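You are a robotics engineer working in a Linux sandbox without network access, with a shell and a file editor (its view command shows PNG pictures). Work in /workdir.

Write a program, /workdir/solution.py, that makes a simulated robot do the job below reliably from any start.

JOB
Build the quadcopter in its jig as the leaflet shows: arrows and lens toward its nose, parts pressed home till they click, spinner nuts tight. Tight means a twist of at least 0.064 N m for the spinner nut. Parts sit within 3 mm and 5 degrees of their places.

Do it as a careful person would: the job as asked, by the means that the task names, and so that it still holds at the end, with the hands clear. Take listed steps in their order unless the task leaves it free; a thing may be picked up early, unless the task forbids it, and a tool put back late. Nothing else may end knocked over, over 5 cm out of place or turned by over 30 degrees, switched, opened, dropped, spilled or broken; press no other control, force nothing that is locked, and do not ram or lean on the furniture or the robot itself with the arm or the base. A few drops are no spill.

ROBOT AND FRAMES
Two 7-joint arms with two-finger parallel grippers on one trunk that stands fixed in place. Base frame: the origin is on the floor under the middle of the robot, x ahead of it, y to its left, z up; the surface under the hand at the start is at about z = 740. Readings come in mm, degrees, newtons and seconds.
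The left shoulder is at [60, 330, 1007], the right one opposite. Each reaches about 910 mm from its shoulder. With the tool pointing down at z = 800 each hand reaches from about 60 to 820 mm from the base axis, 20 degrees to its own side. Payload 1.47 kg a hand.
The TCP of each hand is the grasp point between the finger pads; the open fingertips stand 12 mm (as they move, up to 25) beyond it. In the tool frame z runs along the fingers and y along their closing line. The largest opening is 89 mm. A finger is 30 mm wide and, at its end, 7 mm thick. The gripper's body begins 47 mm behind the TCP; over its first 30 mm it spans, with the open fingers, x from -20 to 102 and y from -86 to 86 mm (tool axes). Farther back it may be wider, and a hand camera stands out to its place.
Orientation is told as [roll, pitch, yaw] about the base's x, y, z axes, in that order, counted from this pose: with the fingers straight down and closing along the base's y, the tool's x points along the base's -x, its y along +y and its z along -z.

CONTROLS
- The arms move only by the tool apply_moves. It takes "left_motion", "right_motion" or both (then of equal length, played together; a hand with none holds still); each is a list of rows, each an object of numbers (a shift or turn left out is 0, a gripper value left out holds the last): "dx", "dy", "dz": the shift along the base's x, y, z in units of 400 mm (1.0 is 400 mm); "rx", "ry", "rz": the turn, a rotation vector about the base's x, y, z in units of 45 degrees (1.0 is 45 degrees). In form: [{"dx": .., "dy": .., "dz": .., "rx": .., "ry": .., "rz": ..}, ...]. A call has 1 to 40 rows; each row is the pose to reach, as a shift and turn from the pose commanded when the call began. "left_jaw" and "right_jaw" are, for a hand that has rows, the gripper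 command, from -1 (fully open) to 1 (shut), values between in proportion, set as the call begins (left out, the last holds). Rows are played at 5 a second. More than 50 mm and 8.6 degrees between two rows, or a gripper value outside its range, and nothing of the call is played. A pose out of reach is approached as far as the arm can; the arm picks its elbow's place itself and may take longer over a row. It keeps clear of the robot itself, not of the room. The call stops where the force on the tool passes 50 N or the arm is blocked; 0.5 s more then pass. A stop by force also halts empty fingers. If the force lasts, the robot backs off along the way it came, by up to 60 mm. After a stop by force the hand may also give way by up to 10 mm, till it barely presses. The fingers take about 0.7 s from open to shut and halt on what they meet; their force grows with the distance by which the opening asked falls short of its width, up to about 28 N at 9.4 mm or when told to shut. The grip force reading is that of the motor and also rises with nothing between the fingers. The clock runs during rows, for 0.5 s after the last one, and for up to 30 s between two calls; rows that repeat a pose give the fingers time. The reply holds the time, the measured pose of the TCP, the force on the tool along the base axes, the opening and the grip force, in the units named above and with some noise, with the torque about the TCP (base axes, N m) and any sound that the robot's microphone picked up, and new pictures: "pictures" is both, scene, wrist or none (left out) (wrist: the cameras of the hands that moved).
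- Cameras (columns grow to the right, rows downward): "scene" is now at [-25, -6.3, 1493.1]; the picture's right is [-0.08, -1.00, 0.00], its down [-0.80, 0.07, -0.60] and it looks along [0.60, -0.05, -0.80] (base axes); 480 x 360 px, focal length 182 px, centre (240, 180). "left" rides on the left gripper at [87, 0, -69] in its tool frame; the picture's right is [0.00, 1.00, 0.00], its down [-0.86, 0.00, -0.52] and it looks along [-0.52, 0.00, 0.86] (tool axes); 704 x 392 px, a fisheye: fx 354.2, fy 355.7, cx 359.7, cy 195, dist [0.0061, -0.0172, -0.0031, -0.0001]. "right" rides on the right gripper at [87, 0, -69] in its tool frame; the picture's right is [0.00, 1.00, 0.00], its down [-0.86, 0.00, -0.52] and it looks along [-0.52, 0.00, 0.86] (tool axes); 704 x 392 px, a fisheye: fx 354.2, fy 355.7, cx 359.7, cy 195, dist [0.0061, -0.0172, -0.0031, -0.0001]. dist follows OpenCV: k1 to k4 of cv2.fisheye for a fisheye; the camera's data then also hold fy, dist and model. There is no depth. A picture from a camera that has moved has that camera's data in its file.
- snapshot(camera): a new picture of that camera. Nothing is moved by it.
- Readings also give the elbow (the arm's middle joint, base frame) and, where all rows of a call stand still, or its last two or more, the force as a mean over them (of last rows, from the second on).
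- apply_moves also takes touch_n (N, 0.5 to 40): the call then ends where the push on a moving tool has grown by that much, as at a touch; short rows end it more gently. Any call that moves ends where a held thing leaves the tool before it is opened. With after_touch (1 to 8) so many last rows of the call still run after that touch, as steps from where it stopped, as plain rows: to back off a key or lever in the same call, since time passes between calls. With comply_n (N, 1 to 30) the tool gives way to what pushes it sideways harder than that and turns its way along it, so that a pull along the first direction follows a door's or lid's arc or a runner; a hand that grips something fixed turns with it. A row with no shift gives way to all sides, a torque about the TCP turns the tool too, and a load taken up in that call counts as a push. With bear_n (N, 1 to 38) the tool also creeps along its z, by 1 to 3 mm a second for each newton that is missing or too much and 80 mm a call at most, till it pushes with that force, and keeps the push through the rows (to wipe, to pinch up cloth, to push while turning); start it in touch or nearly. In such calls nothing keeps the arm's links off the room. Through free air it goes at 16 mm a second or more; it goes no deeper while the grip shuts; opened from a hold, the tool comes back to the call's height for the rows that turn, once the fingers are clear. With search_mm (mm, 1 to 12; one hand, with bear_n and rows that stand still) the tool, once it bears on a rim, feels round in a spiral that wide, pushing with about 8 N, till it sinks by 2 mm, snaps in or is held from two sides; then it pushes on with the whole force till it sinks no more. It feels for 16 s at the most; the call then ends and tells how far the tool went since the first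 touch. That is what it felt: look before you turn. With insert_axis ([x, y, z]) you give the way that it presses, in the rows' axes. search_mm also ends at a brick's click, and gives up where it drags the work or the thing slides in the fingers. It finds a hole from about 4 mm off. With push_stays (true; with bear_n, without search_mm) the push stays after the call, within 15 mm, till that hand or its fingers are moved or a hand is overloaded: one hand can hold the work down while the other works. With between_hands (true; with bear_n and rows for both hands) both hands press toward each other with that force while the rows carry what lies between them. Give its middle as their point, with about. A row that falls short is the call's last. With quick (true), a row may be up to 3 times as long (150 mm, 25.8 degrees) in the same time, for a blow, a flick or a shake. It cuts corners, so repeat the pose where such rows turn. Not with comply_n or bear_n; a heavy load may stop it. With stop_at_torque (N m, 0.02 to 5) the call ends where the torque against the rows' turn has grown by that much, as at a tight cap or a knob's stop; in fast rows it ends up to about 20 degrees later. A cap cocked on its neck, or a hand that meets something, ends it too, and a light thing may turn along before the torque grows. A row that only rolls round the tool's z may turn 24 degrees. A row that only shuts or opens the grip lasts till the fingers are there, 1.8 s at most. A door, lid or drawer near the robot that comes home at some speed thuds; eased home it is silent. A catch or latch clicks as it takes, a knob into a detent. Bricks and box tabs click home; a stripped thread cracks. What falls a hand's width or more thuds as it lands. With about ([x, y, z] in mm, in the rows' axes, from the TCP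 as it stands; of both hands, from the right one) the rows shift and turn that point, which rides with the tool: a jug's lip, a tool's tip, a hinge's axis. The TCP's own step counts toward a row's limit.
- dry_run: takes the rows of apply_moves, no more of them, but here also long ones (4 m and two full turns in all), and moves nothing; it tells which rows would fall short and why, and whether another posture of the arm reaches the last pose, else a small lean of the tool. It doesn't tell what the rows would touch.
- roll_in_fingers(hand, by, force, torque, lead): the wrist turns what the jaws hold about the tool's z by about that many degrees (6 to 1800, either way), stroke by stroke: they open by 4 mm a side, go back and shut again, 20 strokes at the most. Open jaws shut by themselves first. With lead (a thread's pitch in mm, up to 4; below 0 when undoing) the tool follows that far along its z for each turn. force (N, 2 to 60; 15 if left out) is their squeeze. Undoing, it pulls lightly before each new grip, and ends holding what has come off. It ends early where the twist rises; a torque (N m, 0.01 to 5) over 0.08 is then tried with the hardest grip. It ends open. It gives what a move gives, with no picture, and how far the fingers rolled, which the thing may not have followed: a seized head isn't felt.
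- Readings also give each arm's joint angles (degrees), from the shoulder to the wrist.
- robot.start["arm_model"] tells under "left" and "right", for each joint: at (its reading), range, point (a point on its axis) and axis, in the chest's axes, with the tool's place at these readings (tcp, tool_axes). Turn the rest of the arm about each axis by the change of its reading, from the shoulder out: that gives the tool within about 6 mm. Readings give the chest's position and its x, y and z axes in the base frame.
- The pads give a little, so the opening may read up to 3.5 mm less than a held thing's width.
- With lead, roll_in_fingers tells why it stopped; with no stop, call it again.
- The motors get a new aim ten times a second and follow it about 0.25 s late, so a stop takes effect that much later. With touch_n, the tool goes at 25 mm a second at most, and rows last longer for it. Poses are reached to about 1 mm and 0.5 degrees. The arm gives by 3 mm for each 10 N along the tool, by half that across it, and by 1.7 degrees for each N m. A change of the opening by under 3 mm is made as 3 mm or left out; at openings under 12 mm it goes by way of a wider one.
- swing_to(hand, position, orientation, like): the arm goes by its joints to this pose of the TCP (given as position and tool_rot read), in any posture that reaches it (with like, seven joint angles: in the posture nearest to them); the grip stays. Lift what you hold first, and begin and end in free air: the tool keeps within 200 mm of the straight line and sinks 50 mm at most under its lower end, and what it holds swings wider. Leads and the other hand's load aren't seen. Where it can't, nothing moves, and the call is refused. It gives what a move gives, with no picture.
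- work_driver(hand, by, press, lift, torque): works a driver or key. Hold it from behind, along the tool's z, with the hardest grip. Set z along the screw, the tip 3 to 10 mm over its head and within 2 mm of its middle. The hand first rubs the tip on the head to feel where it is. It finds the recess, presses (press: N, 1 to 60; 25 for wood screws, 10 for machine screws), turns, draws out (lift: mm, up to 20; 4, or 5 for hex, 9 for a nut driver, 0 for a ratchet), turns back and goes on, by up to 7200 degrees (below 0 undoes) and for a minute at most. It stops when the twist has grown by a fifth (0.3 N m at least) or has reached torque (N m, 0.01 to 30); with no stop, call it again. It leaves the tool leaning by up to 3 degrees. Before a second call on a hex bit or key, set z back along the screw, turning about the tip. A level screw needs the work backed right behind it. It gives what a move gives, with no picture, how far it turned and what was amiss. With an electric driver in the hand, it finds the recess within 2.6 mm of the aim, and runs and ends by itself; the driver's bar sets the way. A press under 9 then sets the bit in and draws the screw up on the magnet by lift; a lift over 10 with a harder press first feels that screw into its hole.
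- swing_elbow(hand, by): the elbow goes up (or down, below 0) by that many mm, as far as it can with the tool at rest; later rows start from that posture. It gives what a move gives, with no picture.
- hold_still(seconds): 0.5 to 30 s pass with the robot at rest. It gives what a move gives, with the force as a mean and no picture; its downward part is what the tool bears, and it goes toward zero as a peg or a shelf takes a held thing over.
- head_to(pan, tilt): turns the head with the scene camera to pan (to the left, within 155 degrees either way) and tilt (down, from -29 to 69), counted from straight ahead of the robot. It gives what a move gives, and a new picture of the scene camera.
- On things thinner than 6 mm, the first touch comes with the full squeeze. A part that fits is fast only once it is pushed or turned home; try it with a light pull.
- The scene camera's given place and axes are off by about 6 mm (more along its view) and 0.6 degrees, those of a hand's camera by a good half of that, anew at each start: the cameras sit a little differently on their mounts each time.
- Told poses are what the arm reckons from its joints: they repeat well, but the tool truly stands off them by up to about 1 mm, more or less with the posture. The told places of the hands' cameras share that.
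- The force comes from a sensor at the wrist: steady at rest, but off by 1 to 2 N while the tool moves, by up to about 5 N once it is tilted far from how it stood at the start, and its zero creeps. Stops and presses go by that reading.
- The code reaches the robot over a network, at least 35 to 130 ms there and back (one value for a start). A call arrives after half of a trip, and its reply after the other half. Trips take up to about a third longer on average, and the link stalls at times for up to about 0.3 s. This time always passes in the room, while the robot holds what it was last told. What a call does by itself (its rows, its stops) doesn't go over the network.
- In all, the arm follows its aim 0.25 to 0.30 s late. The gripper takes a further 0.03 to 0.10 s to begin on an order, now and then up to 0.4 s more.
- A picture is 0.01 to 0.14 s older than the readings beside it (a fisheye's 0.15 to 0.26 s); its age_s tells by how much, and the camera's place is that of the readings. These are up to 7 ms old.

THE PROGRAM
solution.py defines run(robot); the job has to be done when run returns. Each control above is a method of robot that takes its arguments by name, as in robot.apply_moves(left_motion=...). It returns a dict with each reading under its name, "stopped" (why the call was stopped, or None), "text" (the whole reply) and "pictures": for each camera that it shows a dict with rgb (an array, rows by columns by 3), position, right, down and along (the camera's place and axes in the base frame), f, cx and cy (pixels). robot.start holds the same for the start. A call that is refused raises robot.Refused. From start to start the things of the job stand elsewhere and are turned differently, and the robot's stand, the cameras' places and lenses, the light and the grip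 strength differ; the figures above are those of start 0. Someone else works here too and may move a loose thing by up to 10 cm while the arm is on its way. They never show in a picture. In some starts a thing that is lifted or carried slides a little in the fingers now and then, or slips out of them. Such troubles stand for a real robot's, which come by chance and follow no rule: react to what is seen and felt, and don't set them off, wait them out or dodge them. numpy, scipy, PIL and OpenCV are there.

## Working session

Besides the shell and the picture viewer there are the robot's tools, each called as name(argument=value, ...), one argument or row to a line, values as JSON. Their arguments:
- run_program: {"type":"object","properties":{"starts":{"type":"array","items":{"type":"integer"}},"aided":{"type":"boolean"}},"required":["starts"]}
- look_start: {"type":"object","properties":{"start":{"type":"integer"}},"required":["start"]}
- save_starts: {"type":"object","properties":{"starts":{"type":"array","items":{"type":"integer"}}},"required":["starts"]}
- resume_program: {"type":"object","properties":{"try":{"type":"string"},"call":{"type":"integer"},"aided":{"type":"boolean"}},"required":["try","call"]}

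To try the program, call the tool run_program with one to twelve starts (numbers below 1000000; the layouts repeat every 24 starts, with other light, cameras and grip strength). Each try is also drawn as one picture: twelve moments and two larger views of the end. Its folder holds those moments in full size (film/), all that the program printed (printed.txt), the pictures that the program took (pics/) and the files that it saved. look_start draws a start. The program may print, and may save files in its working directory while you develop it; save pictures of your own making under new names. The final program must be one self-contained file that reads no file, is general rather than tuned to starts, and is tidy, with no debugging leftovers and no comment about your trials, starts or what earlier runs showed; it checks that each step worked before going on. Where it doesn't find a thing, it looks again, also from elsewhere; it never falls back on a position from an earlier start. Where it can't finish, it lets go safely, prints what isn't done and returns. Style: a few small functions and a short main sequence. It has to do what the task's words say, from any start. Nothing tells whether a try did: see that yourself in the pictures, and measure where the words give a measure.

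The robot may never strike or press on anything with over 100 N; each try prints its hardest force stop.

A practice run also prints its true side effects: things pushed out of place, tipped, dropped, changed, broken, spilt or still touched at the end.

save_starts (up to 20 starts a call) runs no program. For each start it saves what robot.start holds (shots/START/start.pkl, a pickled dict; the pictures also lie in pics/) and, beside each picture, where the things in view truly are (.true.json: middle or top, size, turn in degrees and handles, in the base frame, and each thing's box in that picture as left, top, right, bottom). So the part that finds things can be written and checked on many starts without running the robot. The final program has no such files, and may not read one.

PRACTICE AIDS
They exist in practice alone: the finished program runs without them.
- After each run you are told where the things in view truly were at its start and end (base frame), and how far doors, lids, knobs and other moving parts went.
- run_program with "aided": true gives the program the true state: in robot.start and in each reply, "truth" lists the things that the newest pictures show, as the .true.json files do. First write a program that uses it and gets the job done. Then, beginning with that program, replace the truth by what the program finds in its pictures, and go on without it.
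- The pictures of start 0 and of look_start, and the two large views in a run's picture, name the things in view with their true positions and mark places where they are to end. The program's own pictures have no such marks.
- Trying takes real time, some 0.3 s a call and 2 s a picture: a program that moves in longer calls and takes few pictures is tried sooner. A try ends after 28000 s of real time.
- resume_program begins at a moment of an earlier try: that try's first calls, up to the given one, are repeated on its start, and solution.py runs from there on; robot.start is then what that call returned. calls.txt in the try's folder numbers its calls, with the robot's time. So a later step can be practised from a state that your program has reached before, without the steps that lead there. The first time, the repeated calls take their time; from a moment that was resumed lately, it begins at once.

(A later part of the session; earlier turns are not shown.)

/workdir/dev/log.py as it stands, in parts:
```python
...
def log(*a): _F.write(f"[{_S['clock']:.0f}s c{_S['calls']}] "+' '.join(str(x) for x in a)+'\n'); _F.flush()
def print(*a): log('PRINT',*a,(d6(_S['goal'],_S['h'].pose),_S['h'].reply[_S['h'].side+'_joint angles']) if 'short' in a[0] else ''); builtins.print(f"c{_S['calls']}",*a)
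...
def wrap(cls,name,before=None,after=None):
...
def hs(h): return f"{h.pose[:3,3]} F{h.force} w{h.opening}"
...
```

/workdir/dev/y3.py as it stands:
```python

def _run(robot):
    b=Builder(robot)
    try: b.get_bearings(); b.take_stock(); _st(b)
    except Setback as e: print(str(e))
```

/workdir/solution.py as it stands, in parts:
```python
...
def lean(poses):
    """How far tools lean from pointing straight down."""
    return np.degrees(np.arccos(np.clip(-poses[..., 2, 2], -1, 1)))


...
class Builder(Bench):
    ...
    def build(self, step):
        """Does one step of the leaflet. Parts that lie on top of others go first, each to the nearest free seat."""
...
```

run_program(
  starts=[12,13,14,15,16,17,18,19,20,21,22,23],
  aided=true,
)

```text
start 12: the program crashed; ended at 0 s after 0 calls; force stops 0; side effects: none; picture: runs/039_start12/film.png
truly, at the start (base frame, mm): green propeller middle [525.0, -69.0, 750.0], turned -90.0 degrees; pink propeller middle [598.0, -99.0, 750.0], turned -94.0 degrees; green propeller middle [560.0, -85.0, 760.0], turned -88.0 degrees; pink propeller middle [670.0, -77.0, 750.0], turned -76.0 degrees; speed controller middle [731.0, 215.0, 744.0], turned -129.0 degrees; brushless motor middle [646.0, -318.0, 752.0], turned -158.0 degrees; brushless motor middle [708.0, -215.0, 752.0], turned 138.0 degrees; spinner nut middle [778.0, -156.0, 748.0], turned -176.0 degrees; brushless motor middle [621.0, -215.0, 752.0], turned -38.0 degrees; spinner nut middle [468.0, -328.0, 748.0], turned 123.0 degrees; brushless motor middle [765.0, -284.0, 752.0], turned 94.0 degrees; spinner nut middle [343.0, -202.0, 748.0], turned 74.0 degrees; flight controller middle [412.0, 118.0, 744.0], turned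 -38.0 degrees; nose camera middle [693.0, 437.0, 750.0], turned 60.0 degrees; radio receiver middle [474.0, 85.0, 749.0], turned -162.0 degrees; top deck middle [566.0, 290.0, 755.0], turned -90.0 degrees
truly, at the end (base frame, mm): green propeller middle [525.0, -69.0, 750.0], turned -90.0 degrees; pink propeller middle [598.0, -99.0, 750.0], turned -94.0 degrees; green propeller middle [560.0, -85.0, 760.0], turned -88.0 degrees; pink propeller middle [670.0, -77.0, 750.0], turned -76.0 degrees; speed controller middle [731.0, 215.0, 744.0], turned -129.0 degrees; brushless motor middle [646.0, -318.0, 752.0], turned -158.0 degrees; brushless motor middle [708.0, -215.0, 752.0], turned 138.0 degrees; spinner nut middle [778.0, -156.0, 748.0], turned -176.0 degrees; brushless motor middle [621.0, -215.0, 752.0], turned -38.0 degrees; spinner nut middle [468.0, -328.0, 748.0], turned 123.0 degrees; brushless motor middle [765.0, -284.0, 752.0], turned 94.0 degrees; spinner nut middle [343.0, -202.0, 748.0], turned 74.0 degrees; flight controller middle [412.0, 118.0, 744.0], turned -38.0 degrees; nose camera middle [693.0, 437.0, 750.0], turned 60.0 degrees; radio receiver middle [474.0, 85.0, 749.0], turned -162.0 degrees; top deck middle [566.0, 290.0, 755.0], turned -90.0 degrees
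Traceback (most recent call last):
  File "solution.py", line 1661, in <module>
    wrap(Hand,'screw',before=lambda h,*a:log('  screw from',hs(h),'lean',lean(h.pose).round()),after=lambda r,h,*a:log('  screw',r,hs(h),h.reply[h.side+'_moment'],h.reply['text'].partition('fingers rolled')[2][:30].replace('\n',' ')))
    ~~~~^^^^^^^^^^^^^^^^^^^^^^^^^^^^^^^^^^^^^^^^^^^^^^^^^^^^^^^^^^^^^^^^^^^^^^^^^^^^^^^^^^^^^^^^^^^^^^^^^^^^^^^^^^^^^^^^^^^^^^^^^^^^^^^^^^^^^^^^^^^^^^^^^^^^^^^^^^^^^^^^^^^^^^^^^^^^^^^^^^^^^^^^^^^^^^^^^^^^^^^^^^^^^^^^^^^^^^^^^^^^^^^^^^
  File "solution.py", line 1638, in wrap
    f=getattr(cls,name) if cls else globals()[name]
      ~~~~~~~^^^^^^^^^^
AttributeError: type object 'Hand' has no attribute 'screw'

start 13: the program crashed; ended at 0 s after 0 calls; force stops 0; side effects: none; picture: runs/039_start13/film.png
truly, at the start (base frame, mm): green propeller middle [519.0, -195.0, 750.0], turned -113.0 degrees; pink propeller middle [592.0, -187.0, 750.0], turned -92.0 degrees; green propeller middle [549.0, -178.0, 750.0], turned -98.0 degrees; pink propeller middle [683.0, -195.0, 750.0], turned -88.0 degrees; speed controller middle [746.0, 157.0, 744.0], turned -147.0 degrees; brushless motor middle [337.0, -65.0, 752.0], turned 122.0 degrees; spinner nut middle [618.0, -329.0, 748.0], turned -34.0 degrees; brushless motor middle [402.0, -333.0, 752.0], turned 91.0 degrees; spinner nut middle [443.0, -160.0, 748.0], turned 1.0 degrees; brushless motor middle [759.0, -118.0, 752.0], turned 122.0 degrees; spinner nut middle [448.0, -26.0, 748.0], turned -81.0 degrees; brushless motor middle [650.0, -111.0, 752.0], turned -149.0 degrees; spinner nut middle [392.0, -256.0, 748.0], turned -61.0 degrees; flight controller middle [395.0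, 219.0, 744.0], turned 127.0 degrees; nose camera middle [440.0, 148.0, 750.0], turned 107.0 degrees; radio receiver middle [460.0, 71.0, 749.0], turned -87.0 degrees
truly, at the end (base frame, mm): green propeller middle [519.0, -195.0, 750.0], turned -113.0 degrees; pink propeller middle [592.0, -187.0, 750.0], turned -92.0 degrees; green propeller middle [549.0, -178.0, 750.0], turned -98.0 degrees; pink propeller middle [683.0, -195.0, 750.0], turned -88.0 degrees; speed controller middle [746.0, 157.0, 744.0], turned -147.0 degrees; brushless motor middle [337.0, -65.0, 752.0], turned 122.0 degrees; spinner nut middle [618.0, -329.0, 748.0], turned -34.0 degrees; brushless motor middle [402.0, -333.0, 752.0], turned 91.0 degrees; spinner nut middle [443.0, -160.0, 748.0], turned 1.0 degrees; brushless motor middle [759.0, -118.0, 752.0], turned 122.0 degrees; spinner nut middle [448.0, -26.0, 748.0], turned -81.0 degrees; brushless motor middle [650.0, -111.0, 752.0], turned -149.0 degrees; spinner nut middle [392.0, -256.0, 748.0], turned -61.0 degrees; flight controller middle [395.0, 219.0, 744.0], turned 127.0 degrees; nose camera middle [440.0, 148.0, 750.0], turned 107.0 degrees; radio receiver middle [460.0, 71.0, 749.0], turned -87.0 degrees
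Traceback (most recent call last):
  File "solution.py", line 1661, in <module>
    wrap(Hand,'screw',before=lambda h,*a:log('  screw from',hs(h),'lean',lean(h.pose).round()),after=lambda r,h,*a:log('  screw',r,hs(h),h.reply[h.side+'_moment'],h.reply['text'].partition('fingers rolled')[2][:30].replace('\n',' ')))
    ~~~~^^^^^^^^^^^^^^^^^^^^^^^^^^^^^^^^^^^^^^^^^^^^^^^^^^^^^^^^^^^^^^^^^^^^^^^^^^^^^^^^^^^^^^^^^^^^^^^^^^^^^^^^^^^^^^^^^^^^^^^^^^^^^^^^^^^^^^^^^^^^^^^^^^^^^^^^^^^^^^^^^^^^^^^^^^^^^^^^^^^^^^^^^^^^^^^^^^^^^^^^^^^^^^^^^^^^^^^^^^^^^^^^^^
  File "solution.py", line 1638, in wrap
    f=getattr(cls,name) if cls else globals()[name]
      ~~~~~~~^^^^^^^^^^
AttributeError: type object 'Hand' has no attribute 'screw'

start 14: the program crashed; ended at 0 s after 0 calls; force stops 0; side effects: none; picture: runs/039_start14/film.png
truly, at the start (base frame, mm): green propeller middle [590.0, -195.0, 750.0], turned -103.0 degrees; pink propeller middle [662.0, -206.0, 750.0], turned -42.0 degrees; green propeller middle [623.0, -191.0, 750.0], turned -90.0 degrees; pink propeller middle [690.0, -185.0, 750.0], turned -72.0 degrees; speed controller middle [497.0, 19.0, 744.0], turned -23.0 degrees; spinner nut middle [510.0, -70.0, 748.0], turned -160.0 degrees; brushless motor middle [412.0, -140.0, 752.0], turned 117.0 degrees; spinner nut middle [755.0, -322.0, 748.0], turned 102.0 degrees; brushless motor middle [509.0, -301.0, 752.0], turned -37.0 degrees; spinner nut middle [754.0, -374.0, 748.0], turned 132.0 degrees; brushless motor middle [772.0, -265.0, 752.0], turned 141.0 degrees; spinner nut middle [715.0, -429.0, 748.0], turned 98.0 degrees; flight controller middle [655.0, 273.0, 744.0], turned -144.0 degrees; nose camera middle [784.0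, 236.0, 750.0], turned -23.0 degrees; radio receiver middle [847.0, 219.0, 749.0], turned -124.0 degrees; top deck middle [616.0, 190.0, 755.0], turned -90.0 degrees
truly, at the end (base frame, mm): green propeller middle [590.0, -195.0, 750.0], turned -103.0 degrees; pink propeller middle [662.0, -206.0, 750.0], turned -42.0 degrees; green propeller middle [623.0, -191.0, 750.0], turned -90.0 degrees; pink propeller middle [690.0, -185.0, 750.0], turned -72.0 degrees; speed controller middle [497.0, 19.0, 744.0], turned -23.0 degrees; spinner nut middle [510.0, -70.0, 748.0], turned -160.0 degrees; brushless motor middle [412.0, -140.0, 752.0], turned 117.0 degrees; spinner nut middle [755.0, -322.0, 748.0], turned 102.0 degrees; brushless motor middle [509.0, -301.0, 752.0], turned -37.0 degrees; spinner nut middle [754.0, -374.0, 748.0], turned 132.0 degrees; brushless motor middle [772.0, -265.0, 752.0], turned 141.0 degrees; spinner nut middle [715.0, -429.0, 748.0], turned 98.0 degrees; flight controller middle [655.0, 273.0, 744.0], turned -144.0 degrees; nose camera middle [784.0, 236.0, 750.0], turned -23.0 degrees; radio receiver middle [847.0, 219.0, 749.0], turned -124.0 degrees; top deck middle [616.0, 190.0, 755.0], turned -90.0 degrees
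Traceback (most recent call last):
  File "solution.py", line 1661, in <module>
    wrap(Hand,'screw',before=lambda h,*a:log('  screw from',hs(h),'lean',lean(h.pose).round()),after=lambda r,h,*a:log('  screw',r,hs(h),h.reply[h.side+'_moment'],h.reply['text'].partition('fingers rolled')[2][:30].replace('\n',' ')))
    ~~~~^^^^^^^^^^^^^^^^^^^^^^^^^^^^^^^^^^^^^^^^^^^^^^^^^^^^^^^^^^^^^^^^^^^^^^^^^^^^^^^^^^^^^^^^^^^^^^^^^^^^^^^^^^^^^^^^^^^^^^^^^^^^^^^^^^^^^^^^^^^^^^^^^^^^^^^^^^^^^^^^^^^^^^^^^^^^^^^^^^^^^^^^^^^^^^^^^^^^^^^^^^^^^^^^^^^^^^^^^^^^^^^^^^
  File "solution.py", line 1638, in wrap
    f=getattr(cls,name) if cls else globals()[name]
      ~~~~~~~^^^^^^^^^^
AttributeError: type object 'Hand' has no attribute 'screw'

start 15: the program crashed; ended at 0 s after 0 calls; force stops 0; side effects: none; picture: runs/039_start15/film.png
truly, at the start (base frame, mm): green propeller middle [510.0, -286.0, 760.0], turned -93.0 degrees; pink propeller middle [594.0, -284.0, 750.0], turned -85.0 degrees; green propeller middle [545.0, -296.0, 750.0], turned -92.0 degrees; pink propeller middle [698.0, -275.0, 750.0], turned -83.0 degrees; speed controller middle [494.0, -123.0, 744.0], turned -124.0 degrees; brushless motor middle [346.0, -275.0, 752.0], turned 86.0 degrees; brushless motor middle [681.0, -368.0, 752.0], turned 11.0 degrees; spinner nut middle [399.0, -272.0, 748.0], turned -20.0 degrees; brushless motor middle [391.0, -182.0, 752.0], turned 31.0 degrees; spinner nut middle [469.0, -183.0, 748.0], turned 143.0 degrees; brushless motor middle [637.0, -459.0, 752.0], turned 32.0 degrees; spinner nut middle [679.0, -520.0, 748.0], turned 17.0 degrees; flight controller middle [841.0, 103.0, 744.0], turned 107.0 degrees; nose camera middle [673.0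, 73.0, 750.0], turned 35.0 degrees; radio receiver middle [605.0, 168.0, 749.0], turned -86.0 degrees; top deck middle [566.0, 90.0, 755.0], turned -90.0 degrees
truly, at the end (base frame, mm): green propeller middle [510.0, -286.0, 760.0], turned -93.0 degrees; pink propeller middle [594.0, -284.0, 750.0], turned -85.0 degrees; green propeller middle [545.0, -296.0, 750.0], turned -92.0 degrees; pink propeller middle [698.0, -275.0, 750.0], turned -83.0 degrees; speed controller middle [494.0, -123.0, 744.0], turned -124.0 degrees; brushless motor middle [346.0, -275.0, 752.0], turned 86.0 degrees; brushless motor middle [681.0, -368.0, 752.0], turned 11.0 degrees; spinner nut middle [399.0, -272.0, 748.0], turned -20.0 degrees; brushless motor middle [391.0, -182.0, 752.0], turned 31.0 degrees; spinner nut middle [469.0, -183.0, 748.0], turned 143.0 degrees; brushless motor middle [637.0, -459.0, 752.0], turned 32.0 degrees; spinner nut middle [679.0, -520.0, 748.0], turned 17.0 degrees; flight controller middle [841.0, 103.0, 744.0], turned 107.0 degrees; nose camera middle [673.0, 73.0, 750.0], turned 35.0 degrees; radio receiver middle [605.0, 168.0, 749.0], turned -86.0 degrees; top deck middle [566.0, 90.0, 755.0], turned -90.0 degrees
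Traceback (most recent call last):
  File "solution.py", line 1661, in <module>
    wrap(Hand,'screw',before=lambda h,*a:log('  screw from',hs(h),'lean',lean(h.pose).round()),after=lambda r,h,*a:log('  screw',r,hs(h),h.reply[h.side+'_moment'],h.reply['text'].partition('fingers rolled')[2][:30].replace('\n',' ')))
    ~~~~^^^^^^^^^^^^^^^^^^^^^^^^^^^^^^^^^^^^^^^^^^^^^^^^^^^^^^^^^^^^^^^^^^^^^^^^^^^^^^^^^^^^^^^^^^^^^^^^^^^^^^^^^^^^^^^^^^^^^^^^^^^^^^^^^^^^^^^^^^^^^^^^^^^^^^^^^^^^^^^^^^^^^^^^^^^^^^^^^^^^^^^^^^^^^^^^^^^^^^^^^^^^^^^^^^^^^^^^^^^^^^^^^^
  File "solution.py", line 1638, in wrap
    f=getattr(cls,name) if cls else globals()[name]
      ~~~~~~~^^^^^^^^^^
AttributeError: type object 'Hand' has no attribute 'screw'

start 16: the program crashed; ended at 0 s after 0 calls; force stops 0; side effects: none; picture: runs/039_start16/film.png
truly, at the start (base frame, mm): green propeller middle [524.0, -122.0, 750.0], turned -96.0 degrees; pink propeller middle [623.0, -139.0, 750.0], turned -93.0 degrees; green propeller middle [573.0, -123.0, 750.0], turned -87.0 degrees; pink propeller middle [645.0, -119.0, 750.0], turned -89.0 degrees; speed controller middle [689.0, 280.0, 744.0], turned 83.0 degrees; brushless motor middle [501.0, -364.0, 752.0], turned 168.0 degrees; spinner nut middle [420.0, -151.0, 748.0], turned 62.0 degrees; brushless motor middle [654.0, -342.0, 752.0], turned -40.0 degrees; spinner nut middle [562.0, -234.0, 748.0], turned 156.0 degrees; brushless motor middle [335.0, -145.0, 752.0], turned -164.0 degrees; spinner nut middle [614.0, -289.0, 748.0], turned -116.0 degrees; brushless motor middle [430.0, -67.0, 752.0], turned 65.0 degrees; spinner nut middle [825.0, -185.0, 748.0], turned -121.0 degrees; flight controller middle [475.0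, 79.0, 744.0], turned -128.0 degrees; nose camera middle [680.0, 219.0, 750.0], turned -32.0 degrees; radio receiver middle [750.0, -10.0, 749.0], turned 66.0 degrees
truly, at the end (base frame, mm): green propeller middle [524.0, -122.0, 750.0], turned -96.0 degrees; pink propeller middle [623.0, -139.0, 750.0], turned -93.0 degrees; green propeller middle [573.0, -123.0, 750.0], turned -87.0 degrees; pink propeller middle [645.0, -119.0, 750.0], turned -89.0 degrees; speed controller middle [689.0, 280.0, 744.0], turned 83.0 degrees; brushless motor middle [501.0, -364.0, 752.0], turned 168.0 degrees; spinner nut middle [420.0, -151.0, 748.0], turned 62.0 degrees; brushless motor middle [654.0, -342.0, 752.0], turned -40.0 degrees; spinner nut middle [562.0, -234.0, 748.0], turned 156.0 degrees; brushless motor middle [335.0, -145.0, 752.0], turned -164.0 degrees; spinner nut middle [614.0, -289.0, 748.0], turned -116.0 degrees; brushless motor middle [430.0, -67.0, 752.0], turned 65.0 degrees; spinner nut middle [825.0, -185.0, 748.0], turned -121.0 degrees; flight controller middle [475.0, 79.0, 744.0], turned -128.0 degrees; nose camera middle [680.0, 219.0, 750.0], turned -32.0 degrees; radio receiver middle [750.0, -10.0, 749.0], turned 66.0 degrees
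Traceback (most recent call last):
  File "solution.py", line 1661, in <module>
    wrap(Hand,'screw',before=lambda h,*a:log('  screw from',hs(h),'lean',lean(h.pose).round()),after=lambda r,h,*a:log('  screw',r,hs(h),h.reply[h.side+'_moment'],h.reply['text'].partition('fingers rolled')[2][:30].replace('\n',' ')))
    ~~~~^^^^^^^^^^^^^^^^^^^^^^^^^^^^^^^^^^^^^^^^^^^^^^^^^^^^^^^^^^^^^^^^^^^^^^^^^^^^^^^^^^^^^^^^^^^^^^^^^^^^^^^^^^^^^^^^^^^^^^^^^^^^^^^^^^^^^^^^^^^^^^^^^^^^^^^^^^^^^^^^^^^^^^^^^^^^^^^^^^^^^^^^^^^^^^^^^^^^^^^^^^^^^^^^^^^^^^^^^^^^^^^^^^
  File "solution.py", line 1638, in wrap
    f=getattr(cls,name) if cls else globals()[name]
      ~~~~~~~^^^^^^^^^^
AttributeError: type object 'Hand' has no attribute 'screw'

start 17: the program crashed; ended at 0 s after 0 calls; force stops 0; side effects: none; picture: runs/039_start17/film.png
truly, at the start (base frame, mm): green propeller middle [568.0, -255.0, 750.0], turned -131.0 degrees; pink propeller middle [648.0, -237.0, 750.0], turned -98.0 degrees; green propeller middle [610.0, -235.0, 760.0], turned -88.0 degrees; pink propeller middle [691.0, -220.0, 750.0], turned -83.0 degrees; speed controller middle [789.0, 171.0, 744.0], turned 138.0 degrees; brushless motor middle [455.0, -77.0, 752.0], turned 63.0 degrees; spinner nut middle [576.0, -429.0, 748.0], turned -111.0 degrees; brushless motor middle [527.0, -402.0, 752.0], turned -84.0 degrees; spinner nut middle [546.0, -163.0, 748.0], turned 82.0 degrees; brushless motor middle [679.0, -326.0, 752.0], turned 121.0 degrees; spinner nut middle [417.0, -184.0, 748.0], turned 38.0 degrees; brushless motor middle [472.0, -155.0, 752.0], turned -65.0 degrees; spinner nut middle [588.0, -345.0, 748.0], turned 170.0 degrees; flight controller middle [806.0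, -10.0, 744.0], turned 167.0 degrees; nose camera middle [722.0, 157.0, 750.0], turned -58.0 degrees; radio receiver middle [695.0, 240.0, 749.0], turned -79.0 degrees
truly, at the end (base frame, mm): green propeller middle [568.0, -255.0, 750.0], turned -131.0 degrees; pink propeller middle [648.0, -237.0, 750.0], turned -98.0 degrees; green propeller middle [610.0, -235.0, 760.0], turned -88.0 degrees; pink propeller middle [691.0, -220.0, 750.0], turned -83.0 degrees; speed controller middle [789.0, 171.0, 744.0], turned 138.0 degrees; brushless motor middle [455.0, -77.0, 752.0], turned 63.0 degrees; spinner nut middle [576.0, -429.0, 748.0], turned -111.0 degrees; brushless motor middle [527.0, -402.0, 752.0], turned -84.0 degrees; spinner nut middle [546.0, -163.0, 748.0], turned 82.0 degrees; brushless motor middle [679.0, -326.0, 752.0], turned 121.0 degrees; spinner nut middle [417.0, -184.0, 748.0], turned 38.0 degrees; brushless motor middle [472.0, -155.0, 752.0], turned -65.0 degrees; spinner nut middle [588.0, -345.0, 748.0], turned 170.0 degrees; flight controller middle [806.0, -10.0, 744.0], turned 167.0 degrees; nose camera middle [722.0, 157.0, 750.0], turned -58.0 degrees; radio receiver middle [695.0, 240.0, 749.0], turned -79.0 degrees
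Traceback (most recent call last):
  File "solution.py", line 1661, in <module>
    wrap(Hand,'screw',before=lambda h,*a:log('  screw from',hs(h),'lean',lean(h.pose).round()),after=lambda r,h,*a:log('  screw',r,hs(h),h.reply[h.side+'_moment'],h.reply['text'].partition('fingers rolled')[2][:30].replace('\n',' ')))
    ~~~~^^^^^^^^^^^^^^^^^^^^^^^^^^^^^^^^^^^^^^^^^^^^^^^^^^^^^^^^^^^^^^^^^^^^^^^^^^^^^^^^^^^^^^^^^^^^^^^^^^^^^^^^^^^^^^^^^^^^^^^^^^^^^^^^^^^^^^^^^^^^^^^^^^^^^^^^^^^^^^^^^^^^^^^^^^^^^^^^^^^^^^^^^^^^^^^^^^^^^^^^^^^^^^^^^^^^^^^^^^^^^^^^^^
  File "solution.py", line 1638, in wrap
    f=getattr(cls,name) if cls else globals()[name]
      ~~~~~~~^^^^^^^^^^
AttributeError: type object 'Hand' has no attribute 'screw'

start 18: the program crashed; ended at 0 s after 0 calls; force stops 0; side effects: none; picture: runs/039_start18/film.png
truly, at the start (base frame, mm): green propeller middle [521.0, -144.0, 750.0], turned -90.0 degrees; pink propeller middle [597.0, -147.0, 750.0], turned -88.0 degrees; green propeller middle [560.0, -135.0, 760.0], turned -88.0 degrees; pink propeller middle [695.0, -111.0, 750.0], turned -88.0 degrees; speed controller middle [606.0, -64.0, 744.0], turned 25.0 degrees; brushless motor middle [685.0, -297.0, 752.0], turned 168.0 degrees; spinner nut middle [770.0, -217.0, 748.0], turned -88.0 degrees; brushless motor middle [477.0, 14.0, 752.0], turned 11.0 degrees; spinner nut middle [875.0, -207.0, 748.0], turned 45.0 degrees; brushless motor middle [584.0, -241.0, 752.0], turned -52.0 degrees; spinner nut middle [634.0, -265.0, 748.0], turned -10.0 degrees; brushless motor middle [809.0, -265.0, 752.0], turned 94.0 degrees; spinner nut middle [645.0, -360.0, 748.0], turned -105.0 degrees; flight controller middle [461.0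, 159.0, 744.0], turned -122.0 degrees; nose camera middle [665.0, 247.0, 750.0], turned -34.0 degrees; radio receiver middle [793.0, 297.0, 749.0], turned 81.0 degrees
truly, at the end (base frame, mm): green propeller middle [521.0, -144.0, 750.0], turned -90.0 degrees; pink propeller middle [597.0, -147.0, 750.0], turned -88.0 degrees; green propeller middle [560.0, -135.0, 760.0], turned -88.0 degrees; pink propeller middle [695.0, -111.0, 750.0], turned -88.0 degrees; speed controller middle [606.0, -64.0, 744.0], turned 25.0 degrees; brushless motor middle [685.0, -297.0, 752.0], turned 168.0 degrees; spinner nut middle [770.0, -217.0, 748.0], turned -88.0 degrees; brushless motor middle [477.0, 14.0, 752.0], turned 11.0 degrees; spinner nut middle [875.0, -207.0, 748.0], turned 45.0 degrees; brushless motor middle [584.0, -241.0, 752.0], turned -52.0 degrees; spinner nut middle [634.0, -265.0, 748.0], turned -10.0 degrees; brushless motor middle [809.0, -265.0, 752.0], turned 94.0 degrees; spinner nut middle [645.0, -360.0, 748.0], turned -105.0 degrees; flight controller middle [461.0, 159.0, 744.0], turned -122.0 degrees; nose camera middle [665.0, 247.0, 750.0], turned -34.0 degrees; radio receiver middle [793.0, 297.0, 749.0], turned 81.0 degrees
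Traceback (most recent call last):
  File "solution.py", line 1661, in <module>
    wrap(Hand,'screw',before=lambda h,*a:log('  screw from',hs(h),'lean',lean(h.pose).round()),after=lambda r,h,*a:log('  screw',r,hs(h),h.reply[h.side+'_moment'],h.reply['text'].partition('fingers rolled')[2][:30].replace('\n',' ')))
    ~~~~^^^^^^^^^^^^^^^^^^^^^^^^^^^^^^^^^^^^^^^^^^^^^^^^^^^^^^^^^^^^^^^^^^^^^^^^^^^^^^^^^^^^^^^^^^^^^^^^^^^^^^^^^^^^^^^^^^^^^^^^^^^^^^^^^^^^^^^^^^^^^^^^^^^^^^^^^^^^^^^^^^^^^^^^^^^^^^^^^^^^^^^^^^^^^^^^^^^^^^^^^^^^^^^^^^^^^^^^^^^^^^^^^^
  File "solution.py", line 1638, in wrap
    f=getattr(cls,name) if cls else globals()[name]
      ~~~~~~~^^^^^^^^^^
AttributeError: type object 'Hand' has no attribute 'screw'

start 19: the program crashed; ended at 0 s after 0 calls; force stops 0; side effects: none; picture: runs/039_start19/film.png
truly, at the start (base frame, mm): green propeller middle [523.0, -271.0, 750.0], turned -88.0 degrees; pink propeller middle [621.0, -272.0, 750.0], turned -91.0 degrees; green propeller middle [572.0, -289.0, 750.0], turned -78.0 degrees; pink propeller middle [703.0, -295.0, 750.0], turned -69.0 degrees; speed controller middle [687.0, 209.0, 744.0], turned 129.0 degrees; brushless motor middle [834.0, -378.0, 752.0], turned 171.0 degrees; spinner nut middle [726.0, -394.0, 748.0], turned 73.0 degrees; brushless motor middle [386.0, -442.0, 752.0], turned 105.0 degrees; spinner nut middle [464.0, -394.0, 748.0], turned 127.0 degrees; brushless motor middle [604.0, -450.0, 752.0], turned 119.0 degrees; spinner nut middle [522.0, -380.0, 748.0], turned -89.0 degrees; brushless motor middle [494.0, -465.0, 752.0], turned 40.0 degrees; spinner nut middle [766.0, -133.0, 748.0], turned 53.0 degrees; flight controller middle [810.0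, 210.0, 744.0], turned 126.0 degrees; nose camera middle [766.0, 135.0, 750.0], turned 14.0 degrees; radio receiver middle [701.0, 105.0, 749.0], turned 64.0 degrees
truly, at the end (base frame, mm): green propeller middle [523.0, -271.0, 750.0], turned -88.0 degrees; pink propeller middle [621.0, -272.0, 750.0], turned -91.0 degrees; green propeller middle [572.0, -289.0, 750.0], turned -78.0 degrees; pink propeller middle [703.0, -295.0, 750.0], turned -69.0 degrees; speed controller middle [687.0, 209.0, 744.0], turned 129.0 degrees; brushless motor middle [834.0, -378.0, 752.0], turned 171.0 degrees; spinner nut middle [726.0, -394.0, 748.0], turned 73.0 degrees; brushless motor middle [386.0, -442.0, 752.0], turned 105.0 degrees; spinner nut middle [464.0, -394.0, 748.0], turned 127.0 degrees; brushless motor middle [604.0, -450.0, 752.0], turned 119.0 degrees; spinner nut middle [522.0, -380.0, 748.0], turned -89.0 degrees; brushless motor middle [494.0, -465.0, 752.0], turned 40.0 degrees; spinner nut middle [766.0, -133.0, 748.0], turned 53.0 degrees; flight controller middle [810.0, 210.0, 744.0], turned 126.0 degrees; nose camera middle [766.0, 135.0, 750.0], turned 14.0 degrees; radio receiver middle [701.0, 105.0, 749.0], turned 64.0 degrees
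Traceback (most recent call last):
  File "solution.py", line 1661, in <module>
    wrap(Hand,'screw',before=lambda h,*a:log('  screw from',hs(h),'lean',lean(h.pose).round()),after=lambda r,h,*a:log('  screw',r,hs(h),h.reply[h.side+'_moment'],h.reply['text'].partition('fingers rolled')[2][:30].replace('\n',' ')))
    ~~~~^^^^^^^^^^^^^^^^^^^^^^^^^^^^^^^^^^^^^^^^^^^^^^^^^^^^^^^^^^^^^^^^^^^^^^^^^^^^^^^^^^^^^^^^^^^^^^^^^^^^^^^^^^^^^^^^^^^^^^^^^^^^^^^^^^^^^^^^^^^^^^^^^^^^^^^^^^^^^^^^^^^^^^^^^^^^^^^^^^^^^^^^^^^^^^^^^^^^^^^^^^^^^^^^^^^^^^^^^^^^^^^^^^
  File "solution.py", line 1638, in wrap
    f=getattr(cls,name) if cls else globals()[name]
      ~~~~~~~^^^^^^^^^^
AttributeError: type object 'Hand' has no attribute 'screw'

start 20: the program crashed; ended at 0 s after 0 calls; force stops 0; side effects: none; picture: runs/039_start20/film.png
truly, at the start (base frame, mm): green propeller middle [560.0, -135.0, 760.0], turned -94.0 degrees; pink propeller middle [670.0, -149.0, 750.0], turned -98.0 degrees; green propeller middle [611.0, -158.0, 750.0], turned -121.0 degrees; pink propeller middle [741.0, -138.0, 750.0], turned -83.0 degrees; speed controller middle [709.0, 224.0, 744.0], turned 120.0 degrees; brushless motor middle [671.0, -381.0, 752.0], turned 73.0 degrees; spinner nut middle [442.0, -42.0, 748.0], turned -100.0 degrees; brushless motor middle [515.0, -20.0, 752.0], turned 32.0 degrees; spinner nut middle [848.0, -220.0, 748.0], turned 170.0 degrees; brushless motor middle [555.0, -291.0, 752.0], turned -135.0 degrees; spinner nut middle [856.0, -314.0, 748.0], turned 115.0 degrees; brushless motor middle [738.0, -280.0, 752.0], turned -179.0 degrees; spinner nut middle [402.0, -199.0, 748.0], turned 128.0 degrees; flight controller middle [478.0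, 282.0, 744.0], turned -101.0 degrees; nose camera middle [775.0, 265.0, 750.0], turned 167.0 degrees; radio receiver middle [787.0, 12.0, 749.0], turned 83.0 degrees
truly, at the end (base frame, mm): green propeller middle [560.0, -135.0, 760.0], turned -94.0 degrees; pink propeller middle [670.0, -149.0, 750.0], turned -98.0 degrees; green propeller middle [611.0, -158.0, 750.0], turned -121.0 degrees; pink propeller middle [741.0, -138.0, 750.0], turned -83.0 degrees; speed controller middle [709.0, 224.0, 744.0], turned 120.0 degrees; brushless motor middle [671.0, -381.0, 752.0], turned 73.0 degrees; spinner nut middle [442.0, -42.0, 748.0], turned -100.0 degrees; brushless motor middle [515.0, -20.0, 752.0], turned 32.0 degrees; spinner nut middle [848.0, -220.0, 748.0], turned 170.0 degrees; brushless motor middle [555.0, -291.0, 752.0], turned -135.0 degrees; spinner nut middle [856.0, -314.0, 748.0], turned 115.0 degrees; brushless motor middle [738.0, -280.0, 752.0], turned -179.0 degrees; spinner nut middle [402.0, -199.0, 748.0], turned 128.0 degrees; flight controller middle [478.0, 282.0, 744.0], turned -101.0 degrees; nose camera middle [775.0, 265.0, 750.0], turned 167.0 degrees; radio receiver middle [787.0, 12.0, 749.0], turned 83.0 degrees
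Traceback (most recent call last):
  File "solution.py", line 1661, in <module>
    wrap(Hand,'screw',before=lambda h,*a:log('  screw from',hs(h),'lean',lean(h.pose).round()),after=lambda r,h,*a:log('  screw',r,hs(h),h.reply[h.side+'_moment'],h.reply['text'].partition('fingers rolled')[2][:30].replace('\n',' ')))
    ~~~~^^^^^^^^^^^^^^^^^^^^^^^^^^^^^^^^^^^^^^^^^^^^^^^^^^^^^^^^^^^^^^^^^^^^^^^^^^^^^^^^^^^^^^^^^^^^^^^^^^^^^^^^^^^^^^^^^^^^^^^^^^^^^^^^^^^^^^^^^^^^^^^^^^^^^^^^^^^^^^^^^^^^^^^^^^^^^^^^^^^^^^^^^^^^^^^^^^^^^^^^^^^^^^^^^^^^^^^^^^^^^^^^^^
  File "solution.py", line 1638, in wrap
    f=getattr(cls,name) if cls else globals()[name]
      ~~~~~~~^^^^^^^^^^
AttributeError: type object 'Hand' has no attribute 'screw'

start 21: the program crashed; ended at 0 s after 0 calls; force stops 0; side effects: none; picture: runs/039_start21/film.png
truly, at the start (base frame, mm): green propeller middle [528.0, -77.0, 750.0], turned -89.0 degrees; pink propeller middle [600.0, -106.0, 750.0], turned -58.0 degrees; green propeller middle [560.0, -85.0, 760.0], turned -88.0 degrees; pink propeller middle [643.0, -91.0, 750.0], turned -78.0 degrees; speed controller middle [718.0, 370.0, 744.0], turned 81.0 degrees; brushless motor middle [744.0, -177.0, 752.0], turned 93.0 degrees; spinner nut middle [433.0, -205.0, 748.0], turned -31.0 degrees; brushless motor middle [679.0, -175.0, 752.0], turned 130.0 degrees; spinner nut middle [441.0, 121.0, 748.0], turned 126.0 degrees; brushless motor middle [513.0, -182.0, 752.0], turned -26.0 degrees; spinner nut middle [863.0, -104.0, 748.0], turned 74.0 degrees; brushless motor middle [573.0, -225.0, 752.0], turned 161.0 degrees; spinner nut middle [475.0, -248.0, 748.0], turned 93.0 degrees; flight controller middle [457.0, 193.0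, 744.0], turned 80.0 degrees; nose camera middle [578.0, 398.0, 750.0], turned -166.0 degrees; radio receiver middle [774.0, 396.0, 749.0], turned 90.0 degrees
truly, at the end (base frame, mm): green propeller middle [528.0, -77.0, 750.0], turned -89.0 degrees; pink propeller middle [600.0, -106.0, 750.0], turned -58.0 degrees; green propeller middle [560.0, -85.0, 760.0], turned -88.0 degrees; pink propeller middle [643.0, -91.0, 750.0], turned -78.0 degrees; speed controller middle [718.0, 370.0, 744.0], turned 81.0 degrees; brushless motor middle [744.0, -177.0, 752.0], turned 93.0 degrees; spinner nut middle [433.0, -205.0, 748.0], turned -31.0 degrees; brushless motor middle [679.0, -175.0, 752.0], turned 130.0 degrees; spinner nut middle [441.0, 121.0, 748.0], turned 126.0 degrees; brushless motor middle [513.0, -182.0, 752.0], turned -26.0 degrees; spinner nut middle [863.0, -104.0, 748.0], turned 74.0 degrees; brushless motor middle [573.0, -225.0, 752.0], turned 161.0 degrees; spinner nut middle [475.0, -248.0, 748.0], turned 93.0 degrees; flight controller middle [457.0, 193.0, 744.0], turned 80.0 degrees; nose camera middle [578.0, 398.0, 750.0], turned -166.0 degrees; radio receiver middle [774.0, 396.0, 749.0], turned 90.0 degrees
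Traceback (most recent call last):
  File "solution.py", line 1661, in <module>
    wrap(Hand,'screw',before=lambda h,*a:log('  screw from',hs(h),'lean',lean(h.pose).round()),after=lambda r,h,*a:log('  screw',r,hs(h),h.reply[h.side+'_moment'],h.reply['text'].partition('fingers rolled')[2][:30].replace('\n',' ')))
    ~~~~^^^^^^^^^^^^^^^^^^^^^^^^^^^^^^^^^^^^^^^^^^^^^^^^^^^^^^^^^^^^^^^^^^^^^^^^^^^^^^^^^^^^^^^^^^^^^^^^^^^^^^^^^^^^^^^^^^^^^^^^^^^^^^^^^^^^^^^^^^^^^^^^^^^^^^^^^^^^^^^^^^^^^^^^^^^^^^^^^^^^^^^^^^^^^^^^^^^^^^^^^^^^^^^^^^^^^^^^^^^^^^^^^^
  File "solution.py", line 1638, in wrap
    f=getattr(cls,name) if cls else globals()[name]
      ~~~~~~~^^^^^^^^^^
AttributeError: type object 'Hand' has no attribute 'screw'

start 22: the program crashed; ended at 0 s after 0 calls; force stops 0; side effects: none; picture: runs/039_start22/film.png
truly, at the start (base frame, mm): green propeller middle [525.0, -124.0, 750.0], turned -91.0 degrees; pink propeller middle [597.0, -126.0, 750.0], turned -91.0 degrees; green propeller middle [560.0, -135.0, 760.0], turned -88.0 degrees; pink propeller middle [692.0, -147.0, 750.0], turned -68.0 degrees; speed controller middle [454.0, 87.0, 744.0], turned 51.0 degrees; brushless motor middle [484.0, -4.0, 752.0], turned -81.0 degrees; spinner nut middle [428.0, -80.0, 748.0], turned -7.0 degrees; brushless motor middle [508.0, -328.0, 752.0], turned -82.0 degrees; spinner nut middle [807.0, -226.0, 748.0], turned 104.0 degrees; brushless motor middle [676.0, -285.0, 752.0], turned -69.0 degrees; spinner nut middle [748.0, 55.0, 748.0], turned 29.0 degrees; brushless motor middle [482.0, -265.0, 752.0], turned 1.0 degrees; spinner nut middle [397.0, -119.0, 748.0], turned -2.0 degrees; flight controller middle [559.0, 317.0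, 744.0], turned -93.0 degrees; nose camera middle [687.0, 216.0, 750.0], turned 134.0 degrees; radio receiver middle [390.0, 312.0, 749.0], turned 150.0 degrees
truly, at the end (base frame, mm): green propeller middle [525.0, -124.0, 750.0], turned -91.0 degrees; pink propeller middle [597.0, -126.0, 750.0], turned -91.0 degrees; green propeller middle [560.0, -135.0, 760.0], turned -88.0 degrees; pink propeller middle [692.0, -147.0, 750.0], turned -68.0 degrees; speed controller middle [454.0, 87.0, 744.0], turned 51.0 degrees; brushless motor middle [484.0, -4.0, 752.0], turned -81.0 degrees; spinner nut middle [428.0, -80.0, 748.0], turned -7.0 degrees; brushless motor middle [508.0, -328.0, 752.0], turned -82.0 degrees; spinner nut middle [807.0, -226.0, 748.0], turned 104.0 degrees; brushless motor middle [676.0, -285.0, 752.0], turned -69.0 degrees; spinner nut middle [748.0, 55.0, 748.0], turned 29.0 degrees; brushless motor middle [482.0, -265.0, 752.0], turned 1.0 degrees; spinner nut middle [397.0, -119.0, 748.0], turned -2.0 degrees; flight controller middle [559.0, 317.0, 744.0], turned -93.0 degrees; nose camera middle [687.0, 216.0, 750.0], turned 134.0 degrees; radio receiver middle [390.0, 312.0, 749.0], turned 150.0 degrees
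Traceback (most recent call last):
  File "solution.py", line 1661, in <module>
    wrap(Hand,'screw',before=lambda h,*a:log('  screw from',hs(h),'lean',lean(h.pose).round()),after=lambda r,h,*a:log('  screw',r,hs(h),h.reply[h.side+'_moment'],h.reply['text'].partition('fingers rolled')[2][:30].replace('\n',' ')))
    ~~~~^^^^^^^^^^^^^^^^^^^^^^^^^^^^^^^^^^^^^^^^^^^^^^^^^^^^^^^^^^^^^^^^^^^^^^^^^^^^^^^^^^^^^^^^^^^^^^^^^^^^^^^^^^^^^^^^^^^^^^^^^^^^^^^^^^^^^^^^^^^^^^^^^^^^^^^^^^^^^^^^^^^^^^^^^^^^^^^^^^^^^^^^^^^^^^^^^^^^^^^^^^^^^^^^^^^^^^^^^^^^^^^^^^
  File "solution.py", line 1638, in wrap
    f=getattr(cls,name) if cls else globals()[name]
      ~~~~~~~^^^^^^^^^^
AttributeError: type object 'Hand' has no attribute 'screw'

start 23: the program crashed; ended at 0 s after 0 calls; force stops 0; side effects: none; picture: runs/039_start23/film.png
truly, at the start (base frame, mm): green propeller middle [524.0, -139.0, 750.0], turned -87.0 degrees; pink propeller middle [622.0, -126.0, 750.0], turned -85.0 degrees; green propeller middle [571.0, -139.0, 750.0], turned -109.0 degrees; pink propeller middle [693.0, -129.0, 750.0], turned -59.0 degrees; speed controller middle [746.0, 98.0, 744.0], turned -17.0 degrees; brushless motor middle [414.0, 36.0, 752.0], turned -127.0 degrees; spinner nut middle [485.0, -17.0, 748.0], turned 49.0 degrees; brushless motor middle [447.0, -341.0, 752.0], turned -35.0 degrees; spinner nut middle [702.0, -261.0, 748.0], turned 141.0 degrees; brushless motor middle [641.0, -341.0, 752.0], turned 37.0 degrees; spinner nut middle [475.0, -163.0, 748.0], turned 167.0 degrees; brushless motor middle [506.0, -310.0, 752.0], turned 49.0 degrees; spinner nut middle [610.0, -251.0, 748.0], turned 69.0 degrees; flight controller middle [466.0,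 133.0, 744.0], turned -52.0 degrees; nose camera middle [487.0, 383.0, 750.0], turned 179.0 degrees; radio receiver middle [672.0, 412.0, 749.0], turned 51.0 degrees
truly, at the end (base frame, mm): green propeller middle [524.0, -139.0, 750.0], turned -87.0 degrees; pink propeller middle [622.0, -126.0, 750.0], turned -85.0 degrees; green propeller middle [571.0, -139.0, 750.0], turned -109.0 degrees; pink propeller middle [693.0, -129.0, 750.0], turned -59.0 degrees; speed controller middle [746.0, 98.0, 744.0], turned -17.0 degrees; brushless motor middle [414.0, 36.0, 752.0], turned -127.0 degrees; spinner nut middle [485.0, -17.0, 748.0], turned 49.0 degrees; brushless motor middle [447.0, -341.0, 752.0], turned -35.0 degrees; spinner nut middle [702.0, -261.0, 748.0], turned 141.0 degrees; brushless motor middle [641.0, -341.0, 752.0], turned 37.0 degrees; spinner nut middle [475.0, -163.0, 748.0], turned 167.0 degrees; brushless motor middle [506.0, -310.0, 752.0], turned 49.0 degrees; spinner nut middle [610.0, -251.0, 748.0], turned 69.0 degrees; flight controller middle [466.0, 133.0, 744.0], turned -52.0 degrees; nose camera middle [487.0, 383.0, 750.0], turned 179.0 degrees; radio receiver middle [672.0, 412.0, 749.0], turned 51.0 degrees
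Traceback (most recent call last):
  File "solution.py", line 1661, in <module>
    wrap(Hand,'screw',before=lambda h,*a:log('  screw from',hs(h),'lean',lean(h.pose).round()),after=lambda r,h,*a:log('  screw',r,hs(h),h.reply[h.side+'_moment'],h.reply['text'].partition('fingers rolled')[2][:30].replace('\n',' ')))
    ~~~~^^^^^^^^^^^^^^^^^^^^^^^^^^^^^^^^^^^^^^^^^^^^^^^^^^^^^^^^^^^^^^^^^^^^^^^^^^^^^^^^^^^^^^^^^^^^^^^^^^^^^^^^^^^^^^^^^^^^^^^^^^^^^^^^^^^^^^^^^^^^^^^^^^^^^^^^^^^^^^^^^^^^^^^^^^^^^^^^^^^^^^^^^^^^^^^^^^^^^^^^^^^^^^^^^^^^^^^^^^^^^^^^^^
  File "solution.py", line 1638, in wrap
    f=getattr(cls,name) if cls else globals()[name]
      ~~~~~~~^^^^^^^^^^
AttributeError: type object 'Hand' has no attribute 'screw'
```

```bash
cd /workdir; python - <<'E'
s=open('dev/log.py').read().split('\n')
s=[l if not l.startswith("wrap(Hand,'screw'") else "wrap(Hand,'wring',after=lambda r,h,e,o,c:log(f'  wring {r:.2f}',c,hs(h),'lean',lean(h.pose).round()) if r>0.025 or c>1 or h.opening<14 else None)" for l in s]
open('dev/log.py','w').write('\n'.join(s))
E
cat > dev/build.sh <<'E'
#!/bin/bash
# build.sh [extra files...] : concatenates src and the given dev files into solution.py, and checks that it loads
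cd /workdir; cat src/*.py "$@" > solution.py; mkdir -p /tmp/chk; cd /tmp/chk
python - <<'P'
import runpy,symtable,builtins
g=runpy.run_path('/workdir/solution.py'); assert callable(g['run'])
def walk(t):
    for s in t.get_symbols():
        if s.is_global() and s.is_referenced() and s.get_name() not in g and not hasattr(builtins,s.get_name()) and s.get_name()!='RESUME': print('UNDEFINED',s.get_name(),'in',t.get_name())
    for c in t.get_children(): walk(c)
walk(symtable.symtable(open('/workdir/solution.py').read(),'s','exec'))
P
wc -l /workdir/solution.py
E
dev/build.sh dev/log.py dev/y3.py
```

```text
UNDEFINED x in top
UNDEFINED r in top
UNDEFINED z in top
UNDEFINED i in top
UNDEFINED j in top
UNDEFINED a in top
UNDEFINED colour in top
UNDEFINED pitch in top
UNDEFINED kind in top
UNDEFINED y in top
1723 /workdir/solution.py
```

```bash
cd /workdir; sed -i "s/and s.get_name()!='RESUME'/and s.get_name()!='RESUME' and t.get_name()!='top'/" dev/build.sh; dev/build.sh dev/log.py dev/y3.py
```

```text
1723 /workdir/solution.py
```

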